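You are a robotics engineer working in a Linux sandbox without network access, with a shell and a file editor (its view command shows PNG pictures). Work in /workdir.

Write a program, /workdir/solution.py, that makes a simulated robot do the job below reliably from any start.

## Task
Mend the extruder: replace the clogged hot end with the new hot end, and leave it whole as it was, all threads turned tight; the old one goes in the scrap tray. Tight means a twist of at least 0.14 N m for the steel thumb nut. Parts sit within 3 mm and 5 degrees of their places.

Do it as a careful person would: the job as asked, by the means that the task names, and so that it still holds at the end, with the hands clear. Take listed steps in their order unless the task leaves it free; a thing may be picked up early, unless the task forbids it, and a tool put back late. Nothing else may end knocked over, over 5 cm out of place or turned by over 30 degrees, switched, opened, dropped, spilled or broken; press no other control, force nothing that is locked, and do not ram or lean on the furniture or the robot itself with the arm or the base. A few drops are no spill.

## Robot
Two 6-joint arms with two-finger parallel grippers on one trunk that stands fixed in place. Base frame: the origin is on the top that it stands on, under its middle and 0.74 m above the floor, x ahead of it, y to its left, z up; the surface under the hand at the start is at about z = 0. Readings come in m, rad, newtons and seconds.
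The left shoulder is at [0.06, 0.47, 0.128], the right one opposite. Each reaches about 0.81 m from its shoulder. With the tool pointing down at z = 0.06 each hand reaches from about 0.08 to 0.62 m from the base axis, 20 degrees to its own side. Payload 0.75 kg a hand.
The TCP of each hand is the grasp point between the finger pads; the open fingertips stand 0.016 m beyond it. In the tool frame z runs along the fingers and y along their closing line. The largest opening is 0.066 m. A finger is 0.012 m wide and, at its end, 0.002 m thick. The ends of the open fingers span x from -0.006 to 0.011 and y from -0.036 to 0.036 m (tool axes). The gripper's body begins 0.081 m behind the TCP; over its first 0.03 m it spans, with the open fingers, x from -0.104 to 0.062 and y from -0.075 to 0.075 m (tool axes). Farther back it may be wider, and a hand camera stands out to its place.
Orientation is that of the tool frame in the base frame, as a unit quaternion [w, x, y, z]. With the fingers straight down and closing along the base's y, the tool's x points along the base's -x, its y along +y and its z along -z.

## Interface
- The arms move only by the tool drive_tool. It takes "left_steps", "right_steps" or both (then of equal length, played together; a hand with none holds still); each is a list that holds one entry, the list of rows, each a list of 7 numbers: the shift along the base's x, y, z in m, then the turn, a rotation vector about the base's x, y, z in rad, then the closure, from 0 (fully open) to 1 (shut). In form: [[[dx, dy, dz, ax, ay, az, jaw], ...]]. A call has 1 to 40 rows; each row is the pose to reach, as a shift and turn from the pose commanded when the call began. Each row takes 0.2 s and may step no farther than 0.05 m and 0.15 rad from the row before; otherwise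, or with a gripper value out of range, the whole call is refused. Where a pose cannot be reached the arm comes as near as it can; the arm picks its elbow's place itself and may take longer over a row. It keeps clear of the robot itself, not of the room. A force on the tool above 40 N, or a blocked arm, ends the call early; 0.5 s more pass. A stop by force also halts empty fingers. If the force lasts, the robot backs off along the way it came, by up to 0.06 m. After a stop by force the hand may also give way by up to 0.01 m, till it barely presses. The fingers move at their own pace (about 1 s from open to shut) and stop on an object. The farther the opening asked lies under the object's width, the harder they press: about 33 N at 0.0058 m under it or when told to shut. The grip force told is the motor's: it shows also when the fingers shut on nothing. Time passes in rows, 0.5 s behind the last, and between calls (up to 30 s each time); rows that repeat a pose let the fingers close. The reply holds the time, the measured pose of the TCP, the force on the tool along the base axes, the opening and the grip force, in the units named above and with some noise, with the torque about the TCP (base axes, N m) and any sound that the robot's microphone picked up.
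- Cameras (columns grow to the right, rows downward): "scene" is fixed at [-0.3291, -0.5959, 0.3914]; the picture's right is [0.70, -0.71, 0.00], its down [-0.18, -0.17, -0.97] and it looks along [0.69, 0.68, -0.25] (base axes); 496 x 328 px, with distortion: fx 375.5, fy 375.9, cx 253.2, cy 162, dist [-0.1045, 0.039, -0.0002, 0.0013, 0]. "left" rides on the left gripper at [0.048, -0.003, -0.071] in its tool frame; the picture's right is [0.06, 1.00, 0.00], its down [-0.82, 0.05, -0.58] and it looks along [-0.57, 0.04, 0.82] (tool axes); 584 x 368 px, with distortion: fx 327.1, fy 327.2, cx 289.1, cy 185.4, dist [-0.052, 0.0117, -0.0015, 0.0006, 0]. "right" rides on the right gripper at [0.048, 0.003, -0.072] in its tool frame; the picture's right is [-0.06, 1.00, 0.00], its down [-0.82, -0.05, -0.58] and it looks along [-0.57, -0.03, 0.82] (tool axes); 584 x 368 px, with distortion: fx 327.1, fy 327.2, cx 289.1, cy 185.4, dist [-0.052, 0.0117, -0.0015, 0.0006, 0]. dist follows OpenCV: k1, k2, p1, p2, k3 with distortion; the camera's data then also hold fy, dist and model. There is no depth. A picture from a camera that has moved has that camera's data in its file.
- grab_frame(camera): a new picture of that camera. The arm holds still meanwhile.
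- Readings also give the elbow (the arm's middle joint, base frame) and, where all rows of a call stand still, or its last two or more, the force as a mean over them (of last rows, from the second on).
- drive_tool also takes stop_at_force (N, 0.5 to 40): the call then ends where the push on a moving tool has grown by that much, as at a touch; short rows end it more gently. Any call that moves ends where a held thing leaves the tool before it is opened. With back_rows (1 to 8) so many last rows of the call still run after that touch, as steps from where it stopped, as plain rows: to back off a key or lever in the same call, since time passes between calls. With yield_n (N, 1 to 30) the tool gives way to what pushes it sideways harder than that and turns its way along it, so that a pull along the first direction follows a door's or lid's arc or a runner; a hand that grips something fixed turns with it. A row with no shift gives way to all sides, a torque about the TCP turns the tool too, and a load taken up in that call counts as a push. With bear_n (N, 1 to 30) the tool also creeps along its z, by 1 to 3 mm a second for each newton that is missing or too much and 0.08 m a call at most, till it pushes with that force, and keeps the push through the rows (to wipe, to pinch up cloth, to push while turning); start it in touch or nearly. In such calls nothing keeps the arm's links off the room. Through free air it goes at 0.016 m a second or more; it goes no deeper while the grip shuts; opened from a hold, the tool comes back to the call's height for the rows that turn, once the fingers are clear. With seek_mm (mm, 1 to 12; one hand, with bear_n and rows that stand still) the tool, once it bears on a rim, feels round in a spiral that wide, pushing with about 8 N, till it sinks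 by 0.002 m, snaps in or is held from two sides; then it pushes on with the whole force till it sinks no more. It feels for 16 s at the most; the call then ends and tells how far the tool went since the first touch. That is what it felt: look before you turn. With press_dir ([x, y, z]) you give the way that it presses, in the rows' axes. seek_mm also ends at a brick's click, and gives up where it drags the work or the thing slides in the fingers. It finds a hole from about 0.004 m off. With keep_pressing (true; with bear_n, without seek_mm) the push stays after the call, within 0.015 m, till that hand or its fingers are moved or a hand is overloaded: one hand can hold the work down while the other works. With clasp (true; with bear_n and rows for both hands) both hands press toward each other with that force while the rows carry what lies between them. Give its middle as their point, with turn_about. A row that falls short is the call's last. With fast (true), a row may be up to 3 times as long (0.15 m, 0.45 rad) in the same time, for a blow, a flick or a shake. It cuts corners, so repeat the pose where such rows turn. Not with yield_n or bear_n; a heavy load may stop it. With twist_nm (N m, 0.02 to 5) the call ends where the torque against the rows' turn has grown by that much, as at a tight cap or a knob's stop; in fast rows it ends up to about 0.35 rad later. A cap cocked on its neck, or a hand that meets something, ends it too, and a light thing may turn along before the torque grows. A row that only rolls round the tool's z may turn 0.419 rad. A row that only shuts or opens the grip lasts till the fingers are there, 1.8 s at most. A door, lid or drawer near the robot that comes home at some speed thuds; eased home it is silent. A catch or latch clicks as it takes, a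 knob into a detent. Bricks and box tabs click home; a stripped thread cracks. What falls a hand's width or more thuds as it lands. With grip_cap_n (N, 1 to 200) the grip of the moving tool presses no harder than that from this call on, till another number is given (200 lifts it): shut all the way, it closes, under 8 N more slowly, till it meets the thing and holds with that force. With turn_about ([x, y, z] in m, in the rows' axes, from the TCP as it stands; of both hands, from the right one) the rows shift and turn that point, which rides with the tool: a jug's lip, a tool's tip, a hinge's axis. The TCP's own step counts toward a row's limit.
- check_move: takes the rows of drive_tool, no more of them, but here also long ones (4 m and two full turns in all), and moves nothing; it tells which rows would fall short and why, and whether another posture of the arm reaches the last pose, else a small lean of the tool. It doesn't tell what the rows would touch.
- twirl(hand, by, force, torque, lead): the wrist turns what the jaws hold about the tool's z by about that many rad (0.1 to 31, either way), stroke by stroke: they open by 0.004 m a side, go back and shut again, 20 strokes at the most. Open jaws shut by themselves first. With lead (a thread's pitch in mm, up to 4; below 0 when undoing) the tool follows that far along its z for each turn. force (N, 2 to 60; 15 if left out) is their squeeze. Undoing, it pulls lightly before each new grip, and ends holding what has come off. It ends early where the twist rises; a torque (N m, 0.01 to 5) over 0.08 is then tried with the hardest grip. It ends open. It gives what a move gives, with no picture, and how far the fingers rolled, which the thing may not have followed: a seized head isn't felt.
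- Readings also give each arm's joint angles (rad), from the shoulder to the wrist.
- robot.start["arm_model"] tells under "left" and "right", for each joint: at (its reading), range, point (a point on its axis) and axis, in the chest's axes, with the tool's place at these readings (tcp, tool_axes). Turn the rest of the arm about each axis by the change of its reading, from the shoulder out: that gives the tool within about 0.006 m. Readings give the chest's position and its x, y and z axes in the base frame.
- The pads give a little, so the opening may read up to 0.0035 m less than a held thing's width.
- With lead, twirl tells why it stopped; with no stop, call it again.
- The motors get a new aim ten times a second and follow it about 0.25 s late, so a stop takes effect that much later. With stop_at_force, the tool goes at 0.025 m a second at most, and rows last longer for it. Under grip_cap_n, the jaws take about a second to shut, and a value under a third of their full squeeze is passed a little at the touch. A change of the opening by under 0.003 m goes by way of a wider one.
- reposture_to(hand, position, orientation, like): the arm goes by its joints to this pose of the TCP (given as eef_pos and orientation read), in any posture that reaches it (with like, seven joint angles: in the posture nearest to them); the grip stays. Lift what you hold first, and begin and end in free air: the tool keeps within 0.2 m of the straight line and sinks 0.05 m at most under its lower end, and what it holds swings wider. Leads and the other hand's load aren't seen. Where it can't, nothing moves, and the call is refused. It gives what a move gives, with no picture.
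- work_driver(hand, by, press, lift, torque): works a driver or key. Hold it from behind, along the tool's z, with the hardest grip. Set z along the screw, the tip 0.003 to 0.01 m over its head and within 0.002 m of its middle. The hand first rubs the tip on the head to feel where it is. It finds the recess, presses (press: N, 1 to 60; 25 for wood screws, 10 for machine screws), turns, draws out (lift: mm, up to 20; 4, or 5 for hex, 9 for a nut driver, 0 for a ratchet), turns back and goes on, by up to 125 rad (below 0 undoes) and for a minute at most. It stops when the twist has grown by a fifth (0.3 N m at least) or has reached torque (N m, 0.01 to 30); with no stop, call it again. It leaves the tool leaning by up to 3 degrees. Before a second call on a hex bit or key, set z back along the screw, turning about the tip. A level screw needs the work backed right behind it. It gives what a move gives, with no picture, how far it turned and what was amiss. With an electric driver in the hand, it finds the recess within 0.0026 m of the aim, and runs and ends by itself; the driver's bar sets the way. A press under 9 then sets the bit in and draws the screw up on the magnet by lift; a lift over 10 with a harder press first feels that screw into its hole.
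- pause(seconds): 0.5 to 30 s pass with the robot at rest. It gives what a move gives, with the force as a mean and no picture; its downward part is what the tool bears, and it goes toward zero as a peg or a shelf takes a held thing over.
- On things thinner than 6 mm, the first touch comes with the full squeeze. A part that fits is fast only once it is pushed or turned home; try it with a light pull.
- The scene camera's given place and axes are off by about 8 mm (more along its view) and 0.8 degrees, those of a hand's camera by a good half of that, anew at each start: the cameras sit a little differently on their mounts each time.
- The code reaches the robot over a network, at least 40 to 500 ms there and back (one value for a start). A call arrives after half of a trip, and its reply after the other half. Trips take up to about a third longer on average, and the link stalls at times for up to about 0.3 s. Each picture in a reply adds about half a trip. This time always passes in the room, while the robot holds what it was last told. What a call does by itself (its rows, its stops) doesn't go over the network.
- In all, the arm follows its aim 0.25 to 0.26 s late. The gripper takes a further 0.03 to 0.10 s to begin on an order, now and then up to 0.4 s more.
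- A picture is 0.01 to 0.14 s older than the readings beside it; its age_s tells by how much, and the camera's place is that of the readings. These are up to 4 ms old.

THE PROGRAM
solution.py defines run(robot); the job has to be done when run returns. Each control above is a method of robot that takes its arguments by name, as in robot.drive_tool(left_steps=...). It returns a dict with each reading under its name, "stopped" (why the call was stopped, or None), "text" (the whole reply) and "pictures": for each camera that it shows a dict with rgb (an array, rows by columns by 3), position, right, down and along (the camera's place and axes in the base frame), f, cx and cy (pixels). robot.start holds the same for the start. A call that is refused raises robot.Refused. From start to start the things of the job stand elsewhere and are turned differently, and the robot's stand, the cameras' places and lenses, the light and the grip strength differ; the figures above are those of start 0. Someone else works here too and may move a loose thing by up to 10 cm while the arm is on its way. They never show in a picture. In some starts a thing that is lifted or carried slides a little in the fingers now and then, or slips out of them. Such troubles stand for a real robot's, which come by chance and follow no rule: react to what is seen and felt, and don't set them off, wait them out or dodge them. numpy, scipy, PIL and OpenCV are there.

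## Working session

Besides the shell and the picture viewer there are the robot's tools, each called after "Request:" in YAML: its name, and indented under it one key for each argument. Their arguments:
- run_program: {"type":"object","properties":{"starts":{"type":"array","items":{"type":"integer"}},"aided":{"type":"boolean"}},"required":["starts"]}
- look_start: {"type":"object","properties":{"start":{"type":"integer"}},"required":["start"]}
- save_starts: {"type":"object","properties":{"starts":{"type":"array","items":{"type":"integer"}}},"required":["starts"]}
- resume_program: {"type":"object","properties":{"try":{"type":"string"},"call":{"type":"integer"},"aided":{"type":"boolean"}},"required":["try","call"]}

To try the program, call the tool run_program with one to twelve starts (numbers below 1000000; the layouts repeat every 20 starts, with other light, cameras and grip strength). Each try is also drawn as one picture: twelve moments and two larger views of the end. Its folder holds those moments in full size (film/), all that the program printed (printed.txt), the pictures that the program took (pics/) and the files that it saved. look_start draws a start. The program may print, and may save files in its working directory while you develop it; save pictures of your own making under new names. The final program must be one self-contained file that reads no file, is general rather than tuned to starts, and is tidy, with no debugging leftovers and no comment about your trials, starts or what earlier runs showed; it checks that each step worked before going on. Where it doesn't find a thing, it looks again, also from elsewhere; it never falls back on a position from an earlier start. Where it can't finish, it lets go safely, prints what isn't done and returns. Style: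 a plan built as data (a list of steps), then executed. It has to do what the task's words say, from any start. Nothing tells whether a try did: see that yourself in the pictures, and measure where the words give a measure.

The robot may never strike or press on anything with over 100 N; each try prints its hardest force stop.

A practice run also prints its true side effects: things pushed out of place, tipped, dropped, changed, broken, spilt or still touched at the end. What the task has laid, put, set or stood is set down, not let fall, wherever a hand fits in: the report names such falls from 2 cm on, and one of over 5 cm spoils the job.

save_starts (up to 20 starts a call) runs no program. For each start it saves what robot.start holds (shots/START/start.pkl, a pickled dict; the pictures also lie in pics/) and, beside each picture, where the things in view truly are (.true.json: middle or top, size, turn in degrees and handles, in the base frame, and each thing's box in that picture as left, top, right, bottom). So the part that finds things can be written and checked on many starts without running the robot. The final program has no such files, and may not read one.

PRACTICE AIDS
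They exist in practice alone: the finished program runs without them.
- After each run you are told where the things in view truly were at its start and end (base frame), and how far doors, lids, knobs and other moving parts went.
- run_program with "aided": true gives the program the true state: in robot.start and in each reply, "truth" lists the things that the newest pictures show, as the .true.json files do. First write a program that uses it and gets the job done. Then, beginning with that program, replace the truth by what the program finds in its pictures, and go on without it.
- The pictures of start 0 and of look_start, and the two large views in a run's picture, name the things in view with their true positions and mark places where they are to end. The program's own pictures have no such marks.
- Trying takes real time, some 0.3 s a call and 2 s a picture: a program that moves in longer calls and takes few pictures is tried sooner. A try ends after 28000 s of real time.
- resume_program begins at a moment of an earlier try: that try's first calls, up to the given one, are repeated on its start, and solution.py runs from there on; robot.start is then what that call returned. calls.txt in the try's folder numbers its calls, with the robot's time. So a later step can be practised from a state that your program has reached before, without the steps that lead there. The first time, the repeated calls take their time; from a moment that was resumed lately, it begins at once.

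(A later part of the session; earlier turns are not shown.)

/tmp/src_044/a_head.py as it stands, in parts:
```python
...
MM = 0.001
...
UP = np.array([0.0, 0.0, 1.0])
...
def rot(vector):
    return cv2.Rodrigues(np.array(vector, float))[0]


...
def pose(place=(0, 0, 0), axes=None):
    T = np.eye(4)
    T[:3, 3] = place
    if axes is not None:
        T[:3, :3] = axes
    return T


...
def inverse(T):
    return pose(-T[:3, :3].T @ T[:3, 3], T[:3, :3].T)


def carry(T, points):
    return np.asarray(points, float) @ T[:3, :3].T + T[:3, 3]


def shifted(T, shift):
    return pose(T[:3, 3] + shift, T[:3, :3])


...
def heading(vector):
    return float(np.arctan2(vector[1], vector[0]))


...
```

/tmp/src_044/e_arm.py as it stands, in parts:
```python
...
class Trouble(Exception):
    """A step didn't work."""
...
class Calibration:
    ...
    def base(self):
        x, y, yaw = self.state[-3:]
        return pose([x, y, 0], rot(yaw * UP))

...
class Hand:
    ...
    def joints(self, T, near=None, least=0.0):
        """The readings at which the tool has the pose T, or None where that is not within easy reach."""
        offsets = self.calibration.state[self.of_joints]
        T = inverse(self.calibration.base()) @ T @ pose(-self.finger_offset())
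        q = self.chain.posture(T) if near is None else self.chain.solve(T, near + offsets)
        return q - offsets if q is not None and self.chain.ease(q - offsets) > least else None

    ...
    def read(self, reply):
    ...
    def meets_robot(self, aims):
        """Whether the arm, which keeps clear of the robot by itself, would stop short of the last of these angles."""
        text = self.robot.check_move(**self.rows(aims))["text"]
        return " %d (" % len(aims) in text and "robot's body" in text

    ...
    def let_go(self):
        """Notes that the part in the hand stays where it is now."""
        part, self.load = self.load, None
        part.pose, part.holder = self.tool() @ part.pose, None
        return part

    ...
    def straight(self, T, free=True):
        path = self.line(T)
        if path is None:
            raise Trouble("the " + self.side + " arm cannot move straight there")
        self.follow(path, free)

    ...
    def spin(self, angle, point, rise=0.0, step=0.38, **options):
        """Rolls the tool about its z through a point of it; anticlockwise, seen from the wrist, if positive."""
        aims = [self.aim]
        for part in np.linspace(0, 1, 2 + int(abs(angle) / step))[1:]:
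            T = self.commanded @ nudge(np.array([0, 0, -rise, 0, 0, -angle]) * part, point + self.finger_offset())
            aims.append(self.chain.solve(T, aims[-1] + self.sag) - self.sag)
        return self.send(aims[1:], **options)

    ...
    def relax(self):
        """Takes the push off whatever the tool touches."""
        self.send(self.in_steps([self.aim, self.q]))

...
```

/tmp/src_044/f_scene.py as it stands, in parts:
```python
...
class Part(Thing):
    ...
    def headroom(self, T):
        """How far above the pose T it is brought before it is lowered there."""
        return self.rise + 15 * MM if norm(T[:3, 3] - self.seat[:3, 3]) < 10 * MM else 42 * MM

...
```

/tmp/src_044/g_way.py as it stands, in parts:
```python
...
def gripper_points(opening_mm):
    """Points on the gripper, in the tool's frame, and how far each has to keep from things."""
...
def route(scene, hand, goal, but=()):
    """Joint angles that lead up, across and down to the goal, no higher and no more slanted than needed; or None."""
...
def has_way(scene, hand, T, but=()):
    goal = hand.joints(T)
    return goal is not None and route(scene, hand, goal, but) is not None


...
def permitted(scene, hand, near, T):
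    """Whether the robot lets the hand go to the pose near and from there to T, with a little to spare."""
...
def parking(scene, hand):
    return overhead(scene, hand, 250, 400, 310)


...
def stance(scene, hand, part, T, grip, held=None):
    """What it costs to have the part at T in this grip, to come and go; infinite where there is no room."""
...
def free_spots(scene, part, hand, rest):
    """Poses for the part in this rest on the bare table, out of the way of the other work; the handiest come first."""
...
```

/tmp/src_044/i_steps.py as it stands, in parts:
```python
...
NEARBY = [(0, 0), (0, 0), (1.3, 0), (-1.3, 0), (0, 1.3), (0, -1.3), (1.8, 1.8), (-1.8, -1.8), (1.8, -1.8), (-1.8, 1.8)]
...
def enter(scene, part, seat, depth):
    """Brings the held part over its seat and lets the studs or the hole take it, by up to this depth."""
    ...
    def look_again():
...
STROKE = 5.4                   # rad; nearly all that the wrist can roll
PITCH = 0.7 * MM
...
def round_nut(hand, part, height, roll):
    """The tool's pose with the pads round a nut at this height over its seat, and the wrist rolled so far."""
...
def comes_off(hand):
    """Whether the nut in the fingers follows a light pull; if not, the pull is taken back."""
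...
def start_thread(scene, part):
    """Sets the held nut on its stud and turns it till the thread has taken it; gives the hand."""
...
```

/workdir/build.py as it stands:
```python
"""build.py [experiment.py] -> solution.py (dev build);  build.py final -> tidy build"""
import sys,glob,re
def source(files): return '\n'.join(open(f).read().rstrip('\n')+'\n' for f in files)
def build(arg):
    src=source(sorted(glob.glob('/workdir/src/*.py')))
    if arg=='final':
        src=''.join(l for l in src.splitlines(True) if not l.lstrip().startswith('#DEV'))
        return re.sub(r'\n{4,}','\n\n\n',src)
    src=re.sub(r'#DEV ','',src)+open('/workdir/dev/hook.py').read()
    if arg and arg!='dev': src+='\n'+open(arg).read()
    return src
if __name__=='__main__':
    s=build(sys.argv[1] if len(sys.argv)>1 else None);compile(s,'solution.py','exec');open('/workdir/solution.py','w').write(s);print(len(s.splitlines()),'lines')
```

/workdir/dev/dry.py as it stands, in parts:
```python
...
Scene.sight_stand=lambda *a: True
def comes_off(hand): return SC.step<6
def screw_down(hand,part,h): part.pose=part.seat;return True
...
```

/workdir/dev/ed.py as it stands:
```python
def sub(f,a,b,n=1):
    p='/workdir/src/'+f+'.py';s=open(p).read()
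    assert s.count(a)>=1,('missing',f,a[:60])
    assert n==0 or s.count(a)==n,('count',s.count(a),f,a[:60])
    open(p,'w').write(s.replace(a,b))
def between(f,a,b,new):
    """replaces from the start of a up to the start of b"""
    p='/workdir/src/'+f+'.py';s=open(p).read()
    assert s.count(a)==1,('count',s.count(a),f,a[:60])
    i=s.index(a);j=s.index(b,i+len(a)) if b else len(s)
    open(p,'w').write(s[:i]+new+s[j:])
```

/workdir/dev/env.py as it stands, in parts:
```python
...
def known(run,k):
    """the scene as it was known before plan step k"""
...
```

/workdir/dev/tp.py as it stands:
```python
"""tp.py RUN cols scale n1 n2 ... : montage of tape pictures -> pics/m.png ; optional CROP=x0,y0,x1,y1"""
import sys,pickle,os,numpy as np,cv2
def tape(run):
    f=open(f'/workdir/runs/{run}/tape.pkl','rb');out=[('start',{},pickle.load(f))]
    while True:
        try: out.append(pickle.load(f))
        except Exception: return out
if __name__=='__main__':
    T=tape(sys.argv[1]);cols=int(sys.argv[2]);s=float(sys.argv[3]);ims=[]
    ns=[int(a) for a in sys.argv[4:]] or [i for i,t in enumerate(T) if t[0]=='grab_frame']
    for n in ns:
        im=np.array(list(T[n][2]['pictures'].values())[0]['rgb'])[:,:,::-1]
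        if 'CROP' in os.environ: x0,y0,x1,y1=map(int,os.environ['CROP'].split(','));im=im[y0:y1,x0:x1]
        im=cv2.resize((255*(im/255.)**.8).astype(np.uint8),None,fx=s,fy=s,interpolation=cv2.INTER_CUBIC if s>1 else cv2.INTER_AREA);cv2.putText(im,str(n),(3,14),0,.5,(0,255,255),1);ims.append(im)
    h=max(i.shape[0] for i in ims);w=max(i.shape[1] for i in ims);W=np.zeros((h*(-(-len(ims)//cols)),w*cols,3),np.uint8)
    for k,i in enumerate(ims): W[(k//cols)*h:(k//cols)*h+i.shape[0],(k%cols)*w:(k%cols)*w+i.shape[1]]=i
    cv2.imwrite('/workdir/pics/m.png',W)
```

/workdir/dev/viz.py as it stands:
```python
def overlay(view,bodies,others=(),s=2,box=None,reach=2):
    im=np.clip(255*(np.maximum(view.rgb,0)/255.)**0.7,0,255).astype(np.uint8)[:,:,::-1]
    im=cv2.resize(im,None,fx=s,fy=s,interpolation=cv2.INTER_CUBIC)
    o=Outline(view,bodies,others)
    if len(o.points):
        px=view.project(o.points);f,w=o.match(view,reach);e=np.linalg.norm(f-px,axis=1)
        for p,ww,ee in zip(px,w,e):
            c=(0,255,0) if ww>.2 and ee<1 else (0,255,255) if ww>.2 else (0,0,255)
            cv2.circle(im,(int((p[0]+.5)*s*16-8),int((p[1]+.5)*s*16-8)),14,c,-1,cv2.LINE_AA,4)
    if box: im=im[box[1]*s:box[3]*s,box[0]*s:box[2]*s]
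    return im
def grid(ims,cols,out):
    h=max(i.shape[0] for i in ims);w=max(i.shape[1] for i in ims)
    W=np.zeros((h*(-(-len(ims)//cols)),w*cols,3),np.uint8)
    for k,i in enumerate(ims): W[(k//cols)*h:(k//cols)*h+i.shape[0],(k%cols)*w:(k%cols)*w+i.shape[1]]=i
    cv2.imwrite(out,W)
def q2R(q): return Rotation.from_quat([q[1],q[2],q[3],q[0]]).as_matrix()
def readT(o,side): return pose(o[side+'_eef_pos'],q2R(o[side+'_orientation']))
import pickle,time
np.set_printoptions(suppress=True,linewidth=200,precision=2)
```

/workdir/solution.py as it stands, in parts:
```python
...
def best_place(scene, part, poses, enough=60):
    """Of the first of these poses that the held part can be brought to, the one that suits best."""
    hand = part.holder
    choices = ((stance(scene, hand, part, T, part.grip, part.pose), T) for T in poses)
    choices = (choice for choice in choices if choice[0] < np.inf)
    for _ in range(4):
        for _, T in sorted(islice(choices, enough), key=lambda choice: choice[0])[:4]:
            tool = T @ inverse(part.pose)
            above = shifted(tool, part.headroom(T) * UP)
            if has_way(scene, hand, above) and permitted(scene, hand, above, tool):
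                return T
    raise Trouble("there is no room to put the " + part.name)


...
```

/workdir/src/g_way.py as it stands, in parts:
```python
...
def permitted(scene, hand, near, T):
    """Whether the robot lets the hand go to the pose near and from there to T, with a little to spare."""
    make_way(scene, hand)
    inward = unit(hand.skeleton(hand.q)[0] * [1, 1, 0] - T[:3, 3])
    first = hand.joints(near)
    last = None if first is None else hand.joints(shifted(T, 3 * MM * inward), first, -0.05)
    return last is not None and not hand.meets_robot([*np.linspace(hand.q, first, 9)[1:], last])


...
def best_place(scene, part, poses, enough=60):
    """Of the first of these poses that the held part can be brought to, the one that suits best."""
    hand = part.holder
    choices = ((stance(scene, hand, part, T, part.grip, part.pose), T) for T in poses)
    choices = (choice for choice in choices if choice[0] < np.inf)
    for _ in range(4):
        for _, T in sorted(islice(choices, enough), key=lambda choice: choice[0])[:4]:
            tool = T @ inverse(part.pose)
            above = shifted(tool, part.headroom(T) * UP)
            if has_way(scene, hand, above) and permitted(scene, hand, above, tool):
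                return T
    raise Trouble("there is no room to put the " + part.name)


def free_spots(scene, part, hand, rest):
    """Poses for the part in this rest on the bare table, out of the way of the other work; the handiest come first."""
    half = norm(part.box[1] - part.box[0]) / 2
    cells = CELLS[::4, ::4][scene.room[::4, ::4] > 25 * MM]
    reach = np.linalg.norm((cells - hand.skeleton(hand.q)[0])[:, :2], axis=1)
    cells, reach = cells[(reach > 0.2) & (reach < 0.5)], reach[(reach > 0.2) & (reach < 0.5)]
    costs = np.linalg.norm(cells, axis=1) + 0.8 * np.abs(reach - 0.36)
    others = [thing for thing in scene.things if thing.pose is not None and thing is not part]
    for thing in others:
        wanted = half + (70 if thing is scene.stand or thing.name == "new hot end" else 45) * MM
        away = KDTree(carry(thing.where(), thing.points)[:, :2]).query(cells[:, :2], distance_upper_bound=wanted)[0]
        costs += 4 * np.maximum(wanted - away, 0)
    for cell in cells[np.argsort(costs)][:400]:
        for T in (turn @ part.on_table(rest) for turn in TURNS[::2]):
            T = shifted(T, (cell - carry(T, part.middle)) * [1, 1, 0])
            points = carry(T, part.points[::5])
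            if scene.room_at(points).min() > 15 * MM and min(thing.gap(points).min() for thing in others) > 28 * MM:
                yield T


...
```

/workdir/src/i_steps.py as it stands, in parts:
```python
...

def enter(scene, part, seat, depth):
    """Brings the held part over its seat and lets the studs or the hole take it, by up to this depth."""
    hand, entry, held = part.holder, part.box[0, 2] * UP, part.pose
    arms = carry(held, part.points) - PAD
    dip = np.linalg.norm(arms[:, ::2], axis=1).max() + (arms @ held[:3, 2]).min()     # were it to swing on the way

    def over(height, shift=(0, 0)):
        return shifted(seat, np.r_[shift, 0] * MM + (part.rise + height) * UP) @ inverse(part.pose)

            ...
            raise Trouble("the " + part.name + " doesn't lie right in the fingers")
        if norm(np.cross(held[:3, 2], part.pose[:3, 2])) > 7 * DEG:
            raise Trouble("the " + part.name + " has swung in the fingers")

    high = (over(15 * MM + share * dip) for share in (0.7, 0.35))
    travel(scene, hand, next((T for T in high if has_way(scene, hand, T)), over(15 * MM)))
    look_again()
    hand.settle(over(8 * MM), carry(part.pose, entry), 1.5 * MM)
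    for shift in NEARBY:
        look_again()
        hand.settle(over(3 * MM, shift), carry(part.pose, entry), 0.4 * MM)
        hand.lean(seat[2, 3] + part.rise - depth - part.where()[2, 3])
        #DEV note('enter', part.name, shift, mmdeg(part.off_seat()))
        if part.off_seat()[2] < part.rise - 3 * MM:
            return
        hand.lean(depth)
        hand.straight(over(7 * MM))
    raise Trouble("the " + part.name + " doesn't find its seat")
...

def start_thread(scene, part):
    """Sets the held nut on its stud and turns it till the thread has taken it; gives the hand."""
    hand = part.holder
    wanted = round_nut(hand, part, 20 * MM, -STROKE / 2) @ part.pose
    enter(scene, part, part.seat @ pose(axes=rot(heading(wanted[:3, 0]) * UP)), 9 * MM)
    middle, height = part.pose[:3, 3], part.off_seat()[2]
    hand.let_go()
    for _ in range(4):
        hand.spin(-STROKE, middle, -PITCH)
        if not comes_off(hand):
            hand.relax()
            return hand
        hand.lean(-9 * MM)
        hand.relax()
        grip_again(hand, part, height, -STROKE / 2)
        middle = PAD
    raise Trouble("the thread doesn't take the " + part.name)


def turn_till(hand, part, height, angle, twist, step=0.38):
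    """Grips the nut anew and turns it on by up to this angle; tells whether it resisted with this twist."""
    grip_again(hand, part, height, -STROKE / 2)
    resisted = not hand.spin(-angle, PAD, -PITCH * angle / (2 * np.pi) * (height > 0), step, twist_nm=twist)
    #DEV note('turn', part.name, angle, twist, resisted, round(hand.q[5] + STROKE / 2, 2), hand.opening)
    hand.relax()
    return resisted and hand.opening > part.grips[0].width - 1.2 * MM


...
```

```bash
cd /workdir; cat > /tmp/e4.py <<'EOF'
import sys
sys.path.insert(0,'dev')
from ed import *
between('i_steps','def start_thread','def turn_till','''def start_thread(scene, part):
    """Sets the held nut on its stud and turns it; it stays in the fingers till the thread has taken it. Gives the hand."""
    hand = part.holder
    for first in range(6):
        wanted = round_nut(hand, part, 20 * MM, -STROKE / 2) @ part.pose
        enter(scene, part, part.seat @ pose(axes=rot(heading(wanted[:3, 0]) * UP)), 9 * MM, NEARBY[first:] + NEARBY[:first])
        hand.spin(-STROKE, part.pose[:3, 3], -PITCH)
        if not comes_off(hand):
            hand.relax()
            hand.let_go()
            return hand
        hand.straight(shifted(hand.tool(), 16 * MM * UP))
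    raise Trouble("the thread doesn't take the " + part.name)


''')
sub('i_steps','def enter(scene, part, seat, depth):','def enter(scene, part, seat, depth, shifts=NEARBY):')
sub('i_steps','''    for shift in NEARBY:
        look_again()''','''    for shift in shifts:
        look_again()''')
sub('g_way','''    return last is not None and not hand.meets_robot([*np.linspace(hand.q, first, 9)[1:], last])
''','''    if last is None:
        return False
    if not hand.meets_robot([*np.linspace(hand.q, first, 9)[1:], last]):
        return True
    path = route(scene, hand, first)
    return path is not None and not hand.meets_robot([*path[:-1:1 + len(path) // 30], first, last])
''')
between('g_way','''    choices = (choice for choice in choices if choice[0] < np.inf)
    for _ in range(4):''','def free_spots','''    choices, doubtful = (choice for choice in choices if choice[0] < np.inf), []
    for _ in range(round(4 / scene.caution)):
        for _, T in sorted(islice(choices, enough), key=lambda choice: choice[0])[:4]:
            tool = T @ inverse(part.pose)
            above = shifted(tool, part.headroom(T) * UP)
            if has_way(scene, hand, above):
                if permitted(scene, hand, above, tool):
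                    return T
                doubtful.append(T)
    if doubtful and scene.caution < 0.6:
        return max(doubtful, key=lambda T: scene.own[0].gap(T[None, :3, 3], reach=1.0)[0])
    raise Trouble("there is no room to put the " + part.name)


''')
EOF
python /tmp/e4.py; cat > /tmp/t108.py <<'EOF'
exec(open('/workdir/dev/env.py').read())
def note(*a): pass
sc=known('035_start68',7);part=sc.parts['clamp plate'];h=sc.hands[1];r=sc.hands[0]
if sc.wall.pose is None: sc.wall.pose=pose([.435,0,0])
r.q=r.joints(parking(sc,r));r.parked=True
for g in part.grips:
    part.pose,part.holder,h.load=part.seat,None,None
    h.q=h.joints(shifted(part.seat,36*MM*UP)@g.pose)
    if h.q is None: continue
    h.opening=g.width;part.pose=inverse(g.pose);part.holder=h;part.grip=g;h.load=part
    ch=((stance(sc,h,part,T,g,part.pose),T) for T in free_spots(sc,part,h,part.rests[0]));ch=(c for c in ch if c[0]<np.inf)
    for b in range(2):
        for c,T in sorted(islice(ch,16),key=lambda c:c[0])[:2]:
            first=h.joints(shifted(T@inverse(part.pose),42*MM*UP));p=route(sc,h,first)
            def gap(qs): return round(1000*min(sc.own[0].gap(carry(h.tool(q),gripper_points(54)[0]),0.3).min() for q in qs))
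            print((inverse(sc.calibration.base())@T)[:2,3].round(2),'trunk gap: shortcut',gap(np.linspace(h.q,first,9)),'route',p and (gap(p),len(p)),'end',gap([first]),round(sc.own[0].gap(T[None,:3,3],reach=1.0)[0],2))
EOF
export OMP_NUM_THREADS=1; timeout 60 python /tmp/t108.py
```

```text
[-0.09  0.15] trunk gap: shortcut -28 route (36, 51) end 47 0.12
[-0.09  0.15] trunk gap: shortcut -21 route (33, 51) end 48 0.12
[-0.01  0.17] trunk gap: shortcut -17 route (51, 39) end 59 0.11
[-0.07  0.15] trunk gap: shortcut -32 route (36, 47) end 47 0.11
```

```bash
cd /workdir; cat > /tmp/e5.py <<'EOF'
import sys
sys.path.insert(0,'dev')
from ed import *
sub('g_way','''    """Of the first of these poses that the held part can be brought to, the one that suits best."""
''','''    """Of the first of these poses that the held part can be brought to, the one that suits best.

    As a last resort it is one that the robot has doubts about, as far from the trunk as can be.
    """
''')
sub('g_way','''    if not hand.meets_robot([*np.linspace(hand.q, first, 9)[1:], last]):
        return True
    path = route(scene, hand, first)
''','''    if not hand.meets_robot([*np.linspace(hand.q, first, 9)[1:], last]):
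        return True
    path = route(scene, hand, first)           # the short way may have led through the trunk
''')
EOF
python /tmp/e5.py; python build.py final; export OMP_NUM_THREADS=1
sed 's/^def comes_off(hand): return SC.step<6/def comes_off(hand):\n    if SC.step<6: return True\n    free=RNG.random()<0.6;LOG.append("pull:%d"%free);hand.lean(8*MM*free);return free/; s/^Hand.meets_robot=.*/Hand.meets_robot=lambda self,aims: (len(self.rows(aims)[self.side+"_steps"][0])>40 and 1\/0) or len(aims)==9/' dev/dry.py > /tmp/dry3.py; A=1 PM=0.2 timeout 130 python /tmp/dry3.py 1 1 036_start72 035_start68
python - <<'EOF'
import dis,builtins,types
s=open('/workdir/solution.py').read();G={};exec(compile(s,'solution.py','exec'),G)
def walk(c):
    for i in dis.get_instructions(c):
        if i.opname in('LOAD_GLOBAL',) and i.argval not in G and not hasattr(builtins,i.argval): print('undefined',i.argval,c.co_name)
    for k in c.co_consts:
        if isinstance(k,types.CodeType): walk(k)
walk(compile(s,'solution.py','exec'))
print([(i+1,len(l)) for i,l in enumerate(s.splitlines()) if len(l)>125], 'DEV' in s)
EOF
rm -rf /tmp/src_045; cp -r src /tmp/src_045
```

```text
2230 lines
036_start72 1 ok 26s 0 right:l(-140,60) left :l(79,180) motor:l(-259,120) clamp:l(139,300) clogg:l(-42,174) moved clamp (195,320) pull:1 pull:1 pull:1 pull:0 pull:1 pull:0 
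035_start68 1 ok 34s 0 right:r(119,-80) left :r(119,19) motor:r(-339,-120) clamp:r(119,-459) clogg:r(31,221) moved clamp (97,-377) pull:0 pull:0 
[] False
```

Request:
run_program:
  starts: [114,115,116,117,118,119,120,121,122,123,128]

```text
start 114: the program ran to its end; ended at 4401 s after 1398 calls; force stops 0; side effects: none; picture: runs/045_start114/film.png
truly, at the start (base frame, m): new hot end middle [0.268, -0.172, 0.011], turned -40.0 degrees; clamp plate middle [0.148, -0.09, 0.086], turned -90.0 degrees; motor unit middle [0.15, -0.09, 0.117], turned -90.0 degrees; steel thumb nut middle [0.152, -0.038, 0.104], turned -90.0 degrees; steel thumb nut middle [0.152, -0.142, 0.104], turned -90.0 degrees; clogged hot end middle [0.14, -0.09, 0.06], turned -90.0 degrees; purple wire reel middle [0.48, 0.75, 0.015], turned 10.0 degrees; yellow filament spool middle [0.45, -0.59, 0.03], turned -65.0 degrees; extruder leaflet middle [0.442, 0.014, 0.133], turned -81.0 degrees
truly, at the end (base frame, m): new hot end middle [0.268, -0.172, 0.011], turned -40.0 degrees; clamp plate middle [0.148, -0.09, 0.086], turned -90.0 degrees; motor unit middle [0.15, -0.09, 0.117], turned -90.0 degrees; steel thumb nut middle [-0.051, -0.146, 0.006], turned -139.0 degrees; steel thumb nut middle [0.03, -0.127, 0.006], turned 134.0 degrees; clogged hot end middle [0.14, -0.09, 0.06], turned -90.0 degrees; scrap top [0.126, 0.202, 0.004], turned -87.0 degrees; scrap tray middle [0.126, 0.202, 0.018], turned -87.0 degrees; yellow filament spool middle [0.45, -0.59, 0.03], turned -65.0 degrees
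Trouble in the step 'take off the motor unit': the motor unit is not where it was seen.
Trouble in the step 'take off the motor unit': the motor unit is not where it was seen.
Trouble in the step 'take off the motor unit': the motor unit is not where it was seen.
Trouble in the step 'take off the motor unit': the motor unit is not where it was seen.
Trouble in the step 'take off the motor unit': the motor unit is not where it was seen.
Trouble in the step 'take off the motor unit': the motor unit is not where it was seen.
Trouble in the step 'take off the motor unit': the motor unit is not where it was seen.
Trouble in the step 'take off the motor unit': the motor unit is not where it was seen.
Trouble in the step 'take off the motor unit': the motor unit is not where it was seen.
Stopped, because the motor unit is not where it was seen. Not done: take off the motor unit; take off the clamp plate; lay the clogged hot end in the scrap tray; put in the new hot end; put on the clamp plate; put on the motor unit; screw on the right nut; screw on the left nut; take the hands away.

start 115: the program ran to its end; ended at 1665 s after 736 calls; force stops 0; side effects: none; picture: runs/045_start115/film.png
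truly, at the start (base frame, m): new hot end middle [0.215, -0.283, 0.011], turned 23.0 degrees; clamp plate middle [0.248, -0.04, 0.086], turned -90.0 degrees; motor unit middle [0.25, -0.04, 0.117], turned -90.0 degrees; steel thumb nut middle [0.252, 0.012, 0.104], turned -90.0 degrees; steel thumb nut middle [0.252, -0.092, 0.104], turned -90.0 degrees; clogged hot end middle [0.24, -0.04, 0.06], turned -90.0 degrees; scrap top [0.302, 0.183, 0.004], turned -109.0 degrees; scrap tray middle [0.302, 0.183, 0.018], turned -109.0 degrees; extruder leaflet middle [0.534, 0.047, 0.133], turned -88.0 degrees
truly, at the end (base frame, m): new hot end middle [0.24, -0.04, 0.06], turned 79.0 degrees; clamp plate middle [0.249, -0.04, 0.086], turned -90.0 degrees; motor unit middle [0.251, -0.039, 0.117], turned -90.0 degrees; steel thumb nut middle [0.252, 0.012, 0.104], turned -29.0 degrees; steel thumb nut middle [0.252, -0.092, 0.104], turned 162.0 degrees; clogged hot end middle [0.295, 0.161, 0.015], turned -14.0 degrees; scrap top [0.302, 0.183, 0.004], turned -109.0 degrees; scrap tray middle [0.302, 0.183, 0.018], turned -109.0 degrees; yellow filament spool middle [0.55, -0.54, 0.03], turned -65.0 degrees
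The extruder is mended.

start 116: the program ran to its end; ended at 1584 s after 747 calls; force stops 0; side effects: none; picture: runs/045_start116/film.png
truly, at the start (base frame, m): new hot end middle [0.178, -0.029, 0.011], turned 43.0 degrees; clamp plate middle [0.298, -0.09, 0.086], turned -90.0 degrees; motor unit middle [0.3, -0.09, 0.117], turned -90.0 degrees; steel thumb nut middle [0.302, -0.038, 0.104], turned -90.0 degrees; steel thumb nut middle [0.302, -0.142, 0.104], turned -90.0 degrees; scrap top [0.43, 0.168, 0.004], turned -101.0 degrees; extruder leaflet middle [0.488, -0.217, 0.133], turned -102.0 degrees; scrap tray middle [0.43, 0.168, 0.018], turned -101.0 degrees
truly, at the end (base frame, m): clamp plate middle [0.299, -0.089, 0.086], turned -90.0 degrees; motor unit middle [0.299, -0.089, 0.117], turned -90.0 degrees; steel thumb nut middle [0.302, -0.142, 0.104], turned -79.0 degrees; clogged hot end middle [0.426, 0.142, 0.015], turned -8.0 degrees; scrap top [0.431, 0.167, 0.004], turned -101.0 degrees; extruder leaflet middle [0.488, -0.217, 0.133], turned -102.0 degrees; scrap tray middle [0.431, 0.167, 0.018], turned -101.0 degrees
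Trouble in the step 'put on the motor unit': the motor unit slipped out of the fingers.
The extruder is mended.

start 117: the program ran to its end; ended at 1408 s after 696 calls; force stops 0; side effects: none; picture: runs/045_start117/film.png
truly, at the start (base frame, m): new hot end middle [0.234, -0.056, 0.011], turned -17.0 degrees; clamp plate middle [0.148, -0.04, 0.086], turned -90.0 degrees; motor unit middle [0.15, -0.04, 0.117], turned -90.0 degrees; steel thumb nut middle [0.152, 0.012, 0.104], turned -90.0 degrees; steel thumb nut middle [0.152, -0.092, 0.104], turned -90.0 degrees; clogged hot end middle [0.14, -0.04, 0.06], turned -90.0 degrees; scrap top [0.185, 0.178, 0.004], turned -98.0 degrees; extruder leaflet middle [0.398, -0.028, 0.133], turned -89.0 degrees; scrap tray middle [0.185, 0.178, 0.018], turned -98.0 degrees
truly, at the end (base frame, m): new hot end middle [0.139, -0.04, 0.06], turned 153.0 degrees; clamp plate middle [0.148, -0.04, 0.086], turned -90.0 degrees; motor unit middle [0.149, -0.039, 0.117], turned -90.0 degrees; steel thumb nut middle [0.152, 0.012, 0.104], turned -169.0 degrees; steel thumb nut middle [0.152, -0.092, 0.104], turned 78.0 degrees; clogged hot end middle [0.181, 0.149, 0.015], turned 120.0 degrees; scrap top [0.185, 0.175, 0.004], turned -98.0 degrees; yellow filament spool middle [0.45, -0.54, 0.03], turned -65.0 degrees; scrap tray middle [0.185, 0.175, 0.018], turned -98.0 degrees
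Trouble in the step 'put on the motor unit': the motor unit has swung in the fingers.
The extruder is mended.

start 118: the program ran to its end; ended at 1336 s after 693 calls; force stops 0; side effects: none; picture: runs/045_start118/film.png
truly, at the start (base frame, m): new hot end middle [0.215, -0.166, 0.011], turned -28.0 degrees; clamp plate middle [0.248, 0.06, 0.086], turned -90.0 degrees; motor unit middle [0.25, 0.06, 0.117], turned -90.0 degrees; steel thumb nut middle [0.252, 0.112, 0.104], turned -90.0 degrees; steel thumb nut middle [0.252, 0.008, 0.104], turned -90.0 degrees; clogged hot end middle [0.24, 0.06, 0.06], turned -90.0 degrees; scrap top [0.308, 0.351, 0.004], turned -71.0 degrees; scrap tray middle [0.308, 0.351, 0.018], turned -71.0 degrees; extruder leaflet middle [0.55, 0.03, 0.133], turned -92.0 degrees
truly, at the end (base frame, m): new hot end middle [0.24, 0.06, 0.06], turned 127.0 degrees; clamp plate middle [0.248, 0.06, 0.086], turned -90.0 degrees; motor unit middle [0.25, 0.06, 0.117], turned -90.0 degrees; steel thumb nut middle [0.252, 0.112, 0.104], turned -79.0 degrees; steel thumb nut middle [0.252, 0.008, 0.104], turned 66.0 degrees; clogged hot end middle [0.316, 0.324, 0.015], turned 3.0 degrees; scrap top [0.31, 0.349, 0.004], turned -71.0 degrees; scrap tray middle [0.31, 0.349, 0.018], turned -71.0 degrees; yellow filament spool middle [0.55, -0.44, 0.03], turned -65.0 degrees
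The extruder is mended.

start 119: the program ran to its end; ended at 1439 s after 704 calls; force stops 0; side effects: none; picture: runs/045_start119/film.png
truly, at the start (base frame, m): new hot end middle [0.4, -0.137, 0.011], turned 103.0 degrees; clamp plate middle [0.298, -0.09, 0.086], turned -90.0 degrees; motor unit middle [0.3, -0.09, 0.117], turned -90.0 degrees; steel thumb nut middle [0.302, -0.038, 0.104], turned -90.0 degrees; steel thumb nut middle [0.302, -0.142, 0.104], turned -90.0 degrees; clogged hot end middle [0.29, -0.09, 0.06], turned -90.0 degrees; scrap top [0.412, 0.184, 0.004], turned -100.0 degrees; scrap tray middle [0.412, 0.184, 0.018], turned -100.0 degrees; extruder leaflet middle [0.59, -0.133, 0.133], turned -92.0 degrees
truly, at the end (base frame, m): new hot end middle [0.29, -0.09, 0.06], turned 93.0 degrees; clamp plate middle [0.298, -0.089, 0.086], turned -90.0 degrees; motor unit middle [0.3, -0.089, 0.117], turned -90.0 degrees; steel thumb nut middle [0.302, -0.038, 0.104], turned 154.0 degrees; steel thumb nut middle [0.302, -0.142, 0.104], turned -56.0 degrees; clogged hot end middle [0.408, 0.16, 0.015], turned -7.0 degrees; scrap top [0.412, 0.183, 0.004], turned -100.0 degrees; scrap tray middle [0.412, 0.183, 0.018], turned -100.0 degrees
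The extruder is mended.

start 120: the program ran to its end; ended at 1375 s after 679 calls; force stops 0; side effects: none; picture: runs/045_start120/film.png
truly, at the start (base frame, m): new hot end middle [0.186, -0.222, 0.011], turned 174.0 degrees; clamp plate middle [0.298, -0.09, 0.086], turned -90.0 degrees; motor unit middle [0.3, -0.09, 0.117], turned -90.0 degrees; steel thumb nut middle [0.302, -0.038, 0.104], turned -90.0 degrees; steel thumb nut middle [0.302, -0.142, 0.104], turned -90.0 degrees; clogged hot end middle [0.29, -0.09, 0.06], turned -90.0 degrees; scrap top [0.255, 0.145, 0.004], turned -72.0 degrees; extruder leaflet middle [0.529, 0.034, 0.133], turned -88.0 degrees
truly, at the end (base frame, m): new hot end middle [0.29, -0.09, 0.06], turned 96.0 degrees; clamp plate middle [0.298, -0.089, 0.086], turned -90.0 degrees; motor unit middle [0.3, -0.09, 0.117], turned -90.0 degrees; steel thumb nut middle [0.302, -0.038, 0.104], turned -67.0 degrees; steel thumb nut middle [0.302, -0.142, 0.104], turned -50.0 degrees; clogged hot end middle [0.239, 0.132, 0.015], turned -11.0 degrees; scrap top [0.255, 0.144, 0.004], turned -72.0 degrees; scrap tray middle [0.255, 0.144, 0.018], turned -72.0 degrees
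The extruder is mended.

start 121: the program ran to its end; ended at 1659 s after 741 calls; force stops 0; side effects: none; picture: runs/045_start121/film.png
truly, at the start (base frame, m): new hot end middle [0.295, -0.062, 0.011], turned 35.0 degrees; clamp plate middle [0.198, 0.01, 0.086], turned -90.0 degrees; motor unit middle [0.2, 0.01, 0.117], turned -90.0 degrees; steel thumb nut middle [0.202, 0.062, 0.104], turned -90.0 degrees; steel thumb nut middle [0.202, -0.042, 0.104], turned -90.0 degrees; clogged hot end middle [0.19, 0.01, 0.06], turned -90.0 degrees; extruder leaflet middle [0.49, -0.042, 0.133], turned -98.0 degrees; scrap tray middle [0.221, 0.286, 0.018], turned -116.0 degrees
truly, at the end (base frame, m): new hot end middle [0.19, 0.01, 0.06], turned 126.0 degrees; clamp plate middle [0.198, 0.009, 0.086], turned -90.0 degrees; motor unit middle [0.201, 0.011, 0.117], turned -90.0 degrees; steel thumb nut middle [0.202, 0.062, 0.104], turned 91.0 degrees; steel thumb nut middle [0.202, -0.042, 0.104], turned -71.0 degrees; clogged hot end middle [0.212, 0.26, 0.015], turned -18.0 degrees; scrap top [0.222, 0.283, 0.004], turned -116.0 degrees; scrap tray middle [0.222, 0.283, 0.018], turned -116.0 degrees; yellow filament spool middle [0.5, -0.49, 0.03], turned -65.0 degrees
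The extruder is mended.

start 122: the program ran to its end; ended at 1593 s after 686 calls; force stops 0; side effects: none; picture: runs/045_start122/film.png
truly, at the start (base frame, m): new hot end middle [0.145, -0.151, 0.011], turned -96.0 degrees; clamp plate middle [0.148, -0.04, 0.086], turned -90.0 degrees; motor unit middle [0.15, -0.04, 0.117], turned -90.0 degrees; steel thumb nut middle [0.152, 0.012, 0.104], turned -90.0 degrees; steel thumb nut middle [0.152, -0.092, 0.104], turned -90.0 degrees; clogged hot end middle [0.14, -0.04, 0.06], turned -90.0 degrees; scrap top [0.157, 0.249, 0.004], turned -90.0 degrees; extruder leaflet middle [0.433, -0.097, 0.133], turned -86.0 degrees; scrap tray middle [0.157, 0.249, 0.018], turned -90.0 degrees
truly, at the end (base frame, m): new hot end middle [0.14, -0.04, 0.06], turned -60.0 degrees; clamp plate middle [0.148, -0.04, 0.086], turned -90.0 degrees; motor unit middle [0.151, -0.039, 0.117], turned -90.0 degrees; steel thumb nut middle [0.152, 0.012, 0.104], turned -75.0 degrees; steel thumb nut middle [0.152, -0.092, 0.104], turned 144.0 degrees; clogged hot end middle [0.179, 0.251, 0.015], turned -67.0 degrees; scrap top [0.157, 0.249, 0.004], turned -90.0 degrees; scrap tray middle [0.157, 0.249, 0.018], turned -90.0 degrees; yellow filament spool middle [0.45, -0.54, 0.03], turned -65.0 degrees; extruder leaflet middle [0.433, -0.097, 0.133], turned -86.0 degrees
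Trouble in the step 'put in the new hot end': no hand can get at the new hot end.
The extruder is mended.

start 123: the program ran to its end; ended at 2056 s after 831 calls; force stops 0; side effects: none; picture: runs/045_start123/film.png
truly, at the start (base frame, m): new hot end middle [0.104, -0.216, 0.011], turned 137.0 degrees; clamp plate middle [0.148, -0.09, 0.086], turned -90.0 degrees; motor unit middle [0.15, -0.09, 0.117], turned -90.0 degrees; steel thumb nut middle [0.152, -0.038, 0.104], turned -90.0 degrees; steel thumb nut middle [0.152, -0.142, 0.104], turned -90.0 degrees; clogged hot end middle [0.14, -0.09, 0.06], turned -90.0 degrees; scrap top [0.275, 0.151, 0.004], turned -89.0 degrees; extruder leaflet middle [0.34, -0.22, 0.133], turned -90.0 degrees; purple wire reel middle [0.48, 0.75, 0.015], turned 10.0 degrees; yellow filament spool middle [0.45, -0.59, 0.03], turned -65.0 degrees; scrap tray middle [0.275, 0.151, 0.018], turned -89.0 degrees
truly, at the end (base frame, m): new hot end middle [0.14, -0.09, 0.06], turned 118.0 degrees; clamp plate middle [0.148, -0.089, 0.086], turned -90.0 degrees; motor unit middle [0.15, -0.089, 0.117], turned -90.0 degrees; steel thumb nut middle [0.152, -0.038, 0.104], turned -137.0 degrees; steel thumb nut middle [0.152, -0.142, 0.104], turned 99.0 degrees; clogged hot end middle [0.275, 0.177, 0.015], turned 158.0 degrees; scrap top [0.275, 0.151, 0.004], turned -89.0 degrees; extruder leaflet middle [0.34, -0.22, 0.133], turned -90.0 degrees; scrap tray middle [0.275, 0.151, 0.018], turned -89.0 degrees; yellow filament spool middle [0.45, -0.59, 0.03], turned -65.0 degrees
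Trouble in the step 'put in the new hot end': the new hot end slipped out of the fingers.
Trouble in the step 'put in the new hot end': the new hot end slipped out of the fingers.
The extruder is mended.

start 128: the program ran to its end; ended at 1500 s after 693 calls; force stops 0; side effects: none; picture: runs/045_start128/film.png
truly, at the start (base frame, m): new hot end middle [0.0, -0.178, 0.011], turned 91.0 degrees; clamp plate middle [0.148, -0.09, 0.086], turned -90.0 degrees; motor unit middle [0.15, -0.09, 0.117], turned -90.0 degrees; steel thumb nut middle [0.152, -0.038, 0.104], turned -90.0 degrees; steel thumb nut middle [0.152, -0.142, 0.104], turned -90.0 degrees; clogged hot end middle [0.14, -0.09, 0.06], turned -90.0 degrees; scrap top [0.18, 0.131, 0.004], turned -69.0 degrees; extruder leaflet middle [0.421, -0.201, 0.133], turned -94.0 degrees; yellow filament spool middle [0.45, -0.59, 0.03], turned -65.0 degrees
truly, at the end (base frame, m): new hot end middle [0.14, -0.09, 0.06], turned 129.0 degrees; clamp plate middle [0.148, -0.09, 0.086], turned -90.0 degrees; motor unit middle [0.151, -0.09, 0.117], turned -90.0 degrees; steel thumb nut middle [0.152, -0.038, 0.104], turned 164.0 degrees; steel thumb nut middle [0.152, -0.142, 0.104], turned 91.0 degrees; clogged hot end middle [0.18, 0.134, 0.015], turned -167.0 degrees; scrap top [0.18, 0.131, 0.004], turned -69.0 degrees; extruder leaflet middle [0.421, -0.201, 0.133], turned -94.0 degrees; yellow filament spool middle [0.45, -0.59, 0.03], turned -65.0 degrees; scrap tray middle [0.18, 0.131, 0.018], turned -69.0 degrees
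The extruder is mended.
```

```bash
cd /workdir; cmp solution.py runs/045_start128/solution.py && echo same; python - <<'EOF'
import glob,os,cv2,numpy as np
def pics(r): return sorted(glob.glob(f'runs/{r}/pics/*.png'),key=lambda p:int(os.path.basename(p).split('_')[0]))
P=pics('045_start116');Q=pics('045_start114')
sel=P[-14:-2:2][:5]+[P[-1]]+Q[-2:]
ims=[]
for p in sel:
    im=cv2.resize(cv2.imread(p),(397,250),interpolation=cv2.INTER_AREA);cv2.putText(im,p[14:17]+' '+os.path.basename(p),(4,16),0,.5,(0,0,255),2);ims.append(im)
cv2.imwrite('/tmp/m.png',np.vstack([np.hstack(ims[:4]),np.hstack(ims[4:8])]))
EOF
```

```text
same
```

View /tmp/m.png

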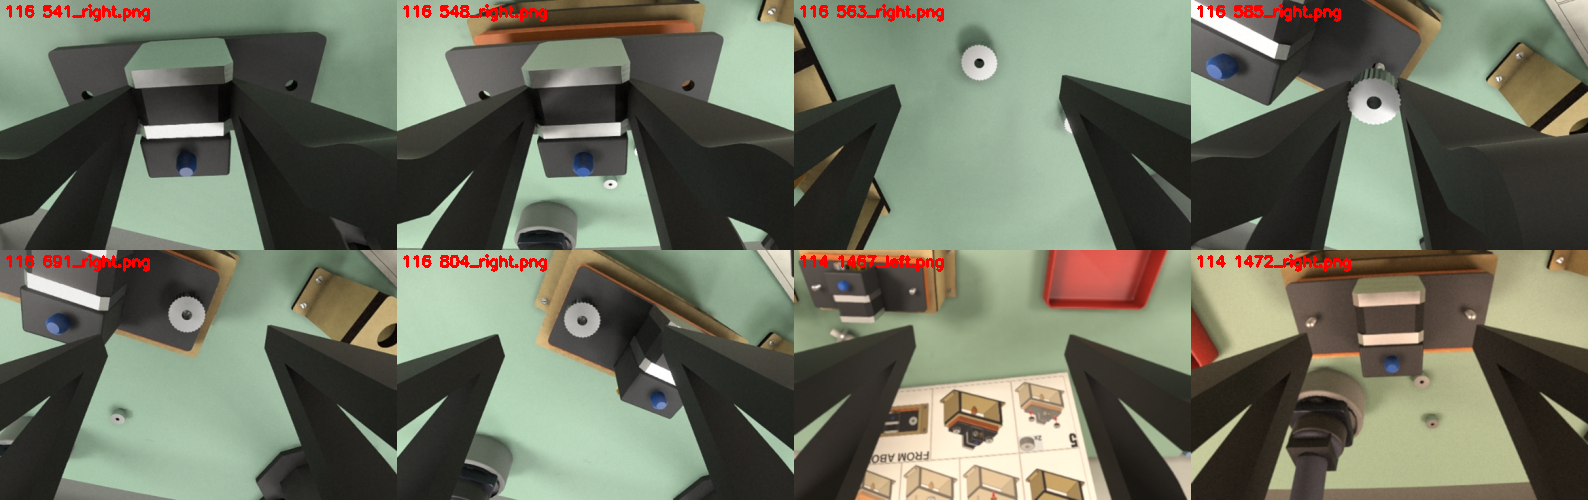

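View /workdir/runs/045_start116/film.png

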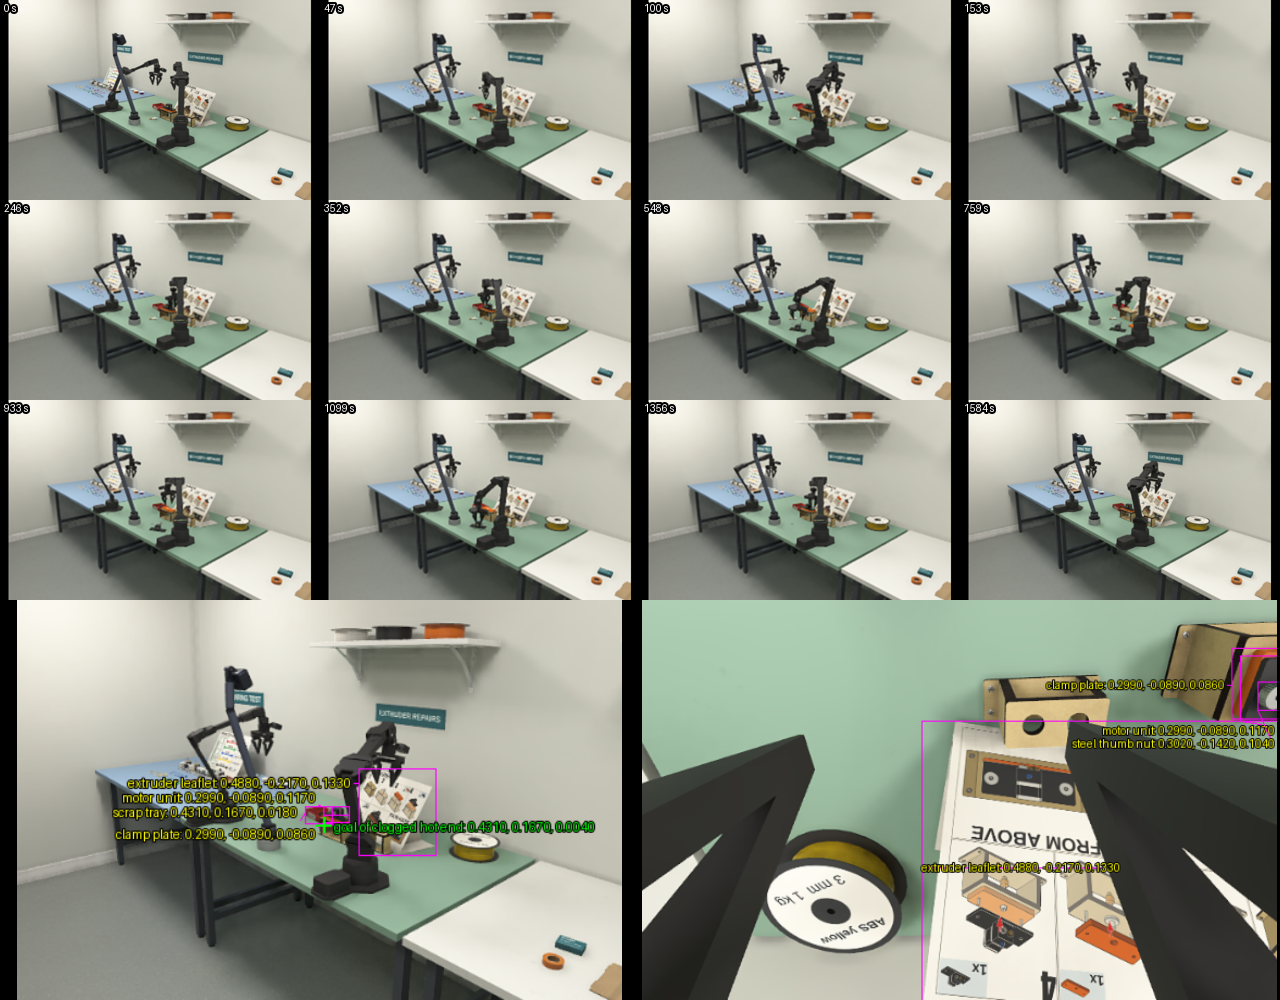

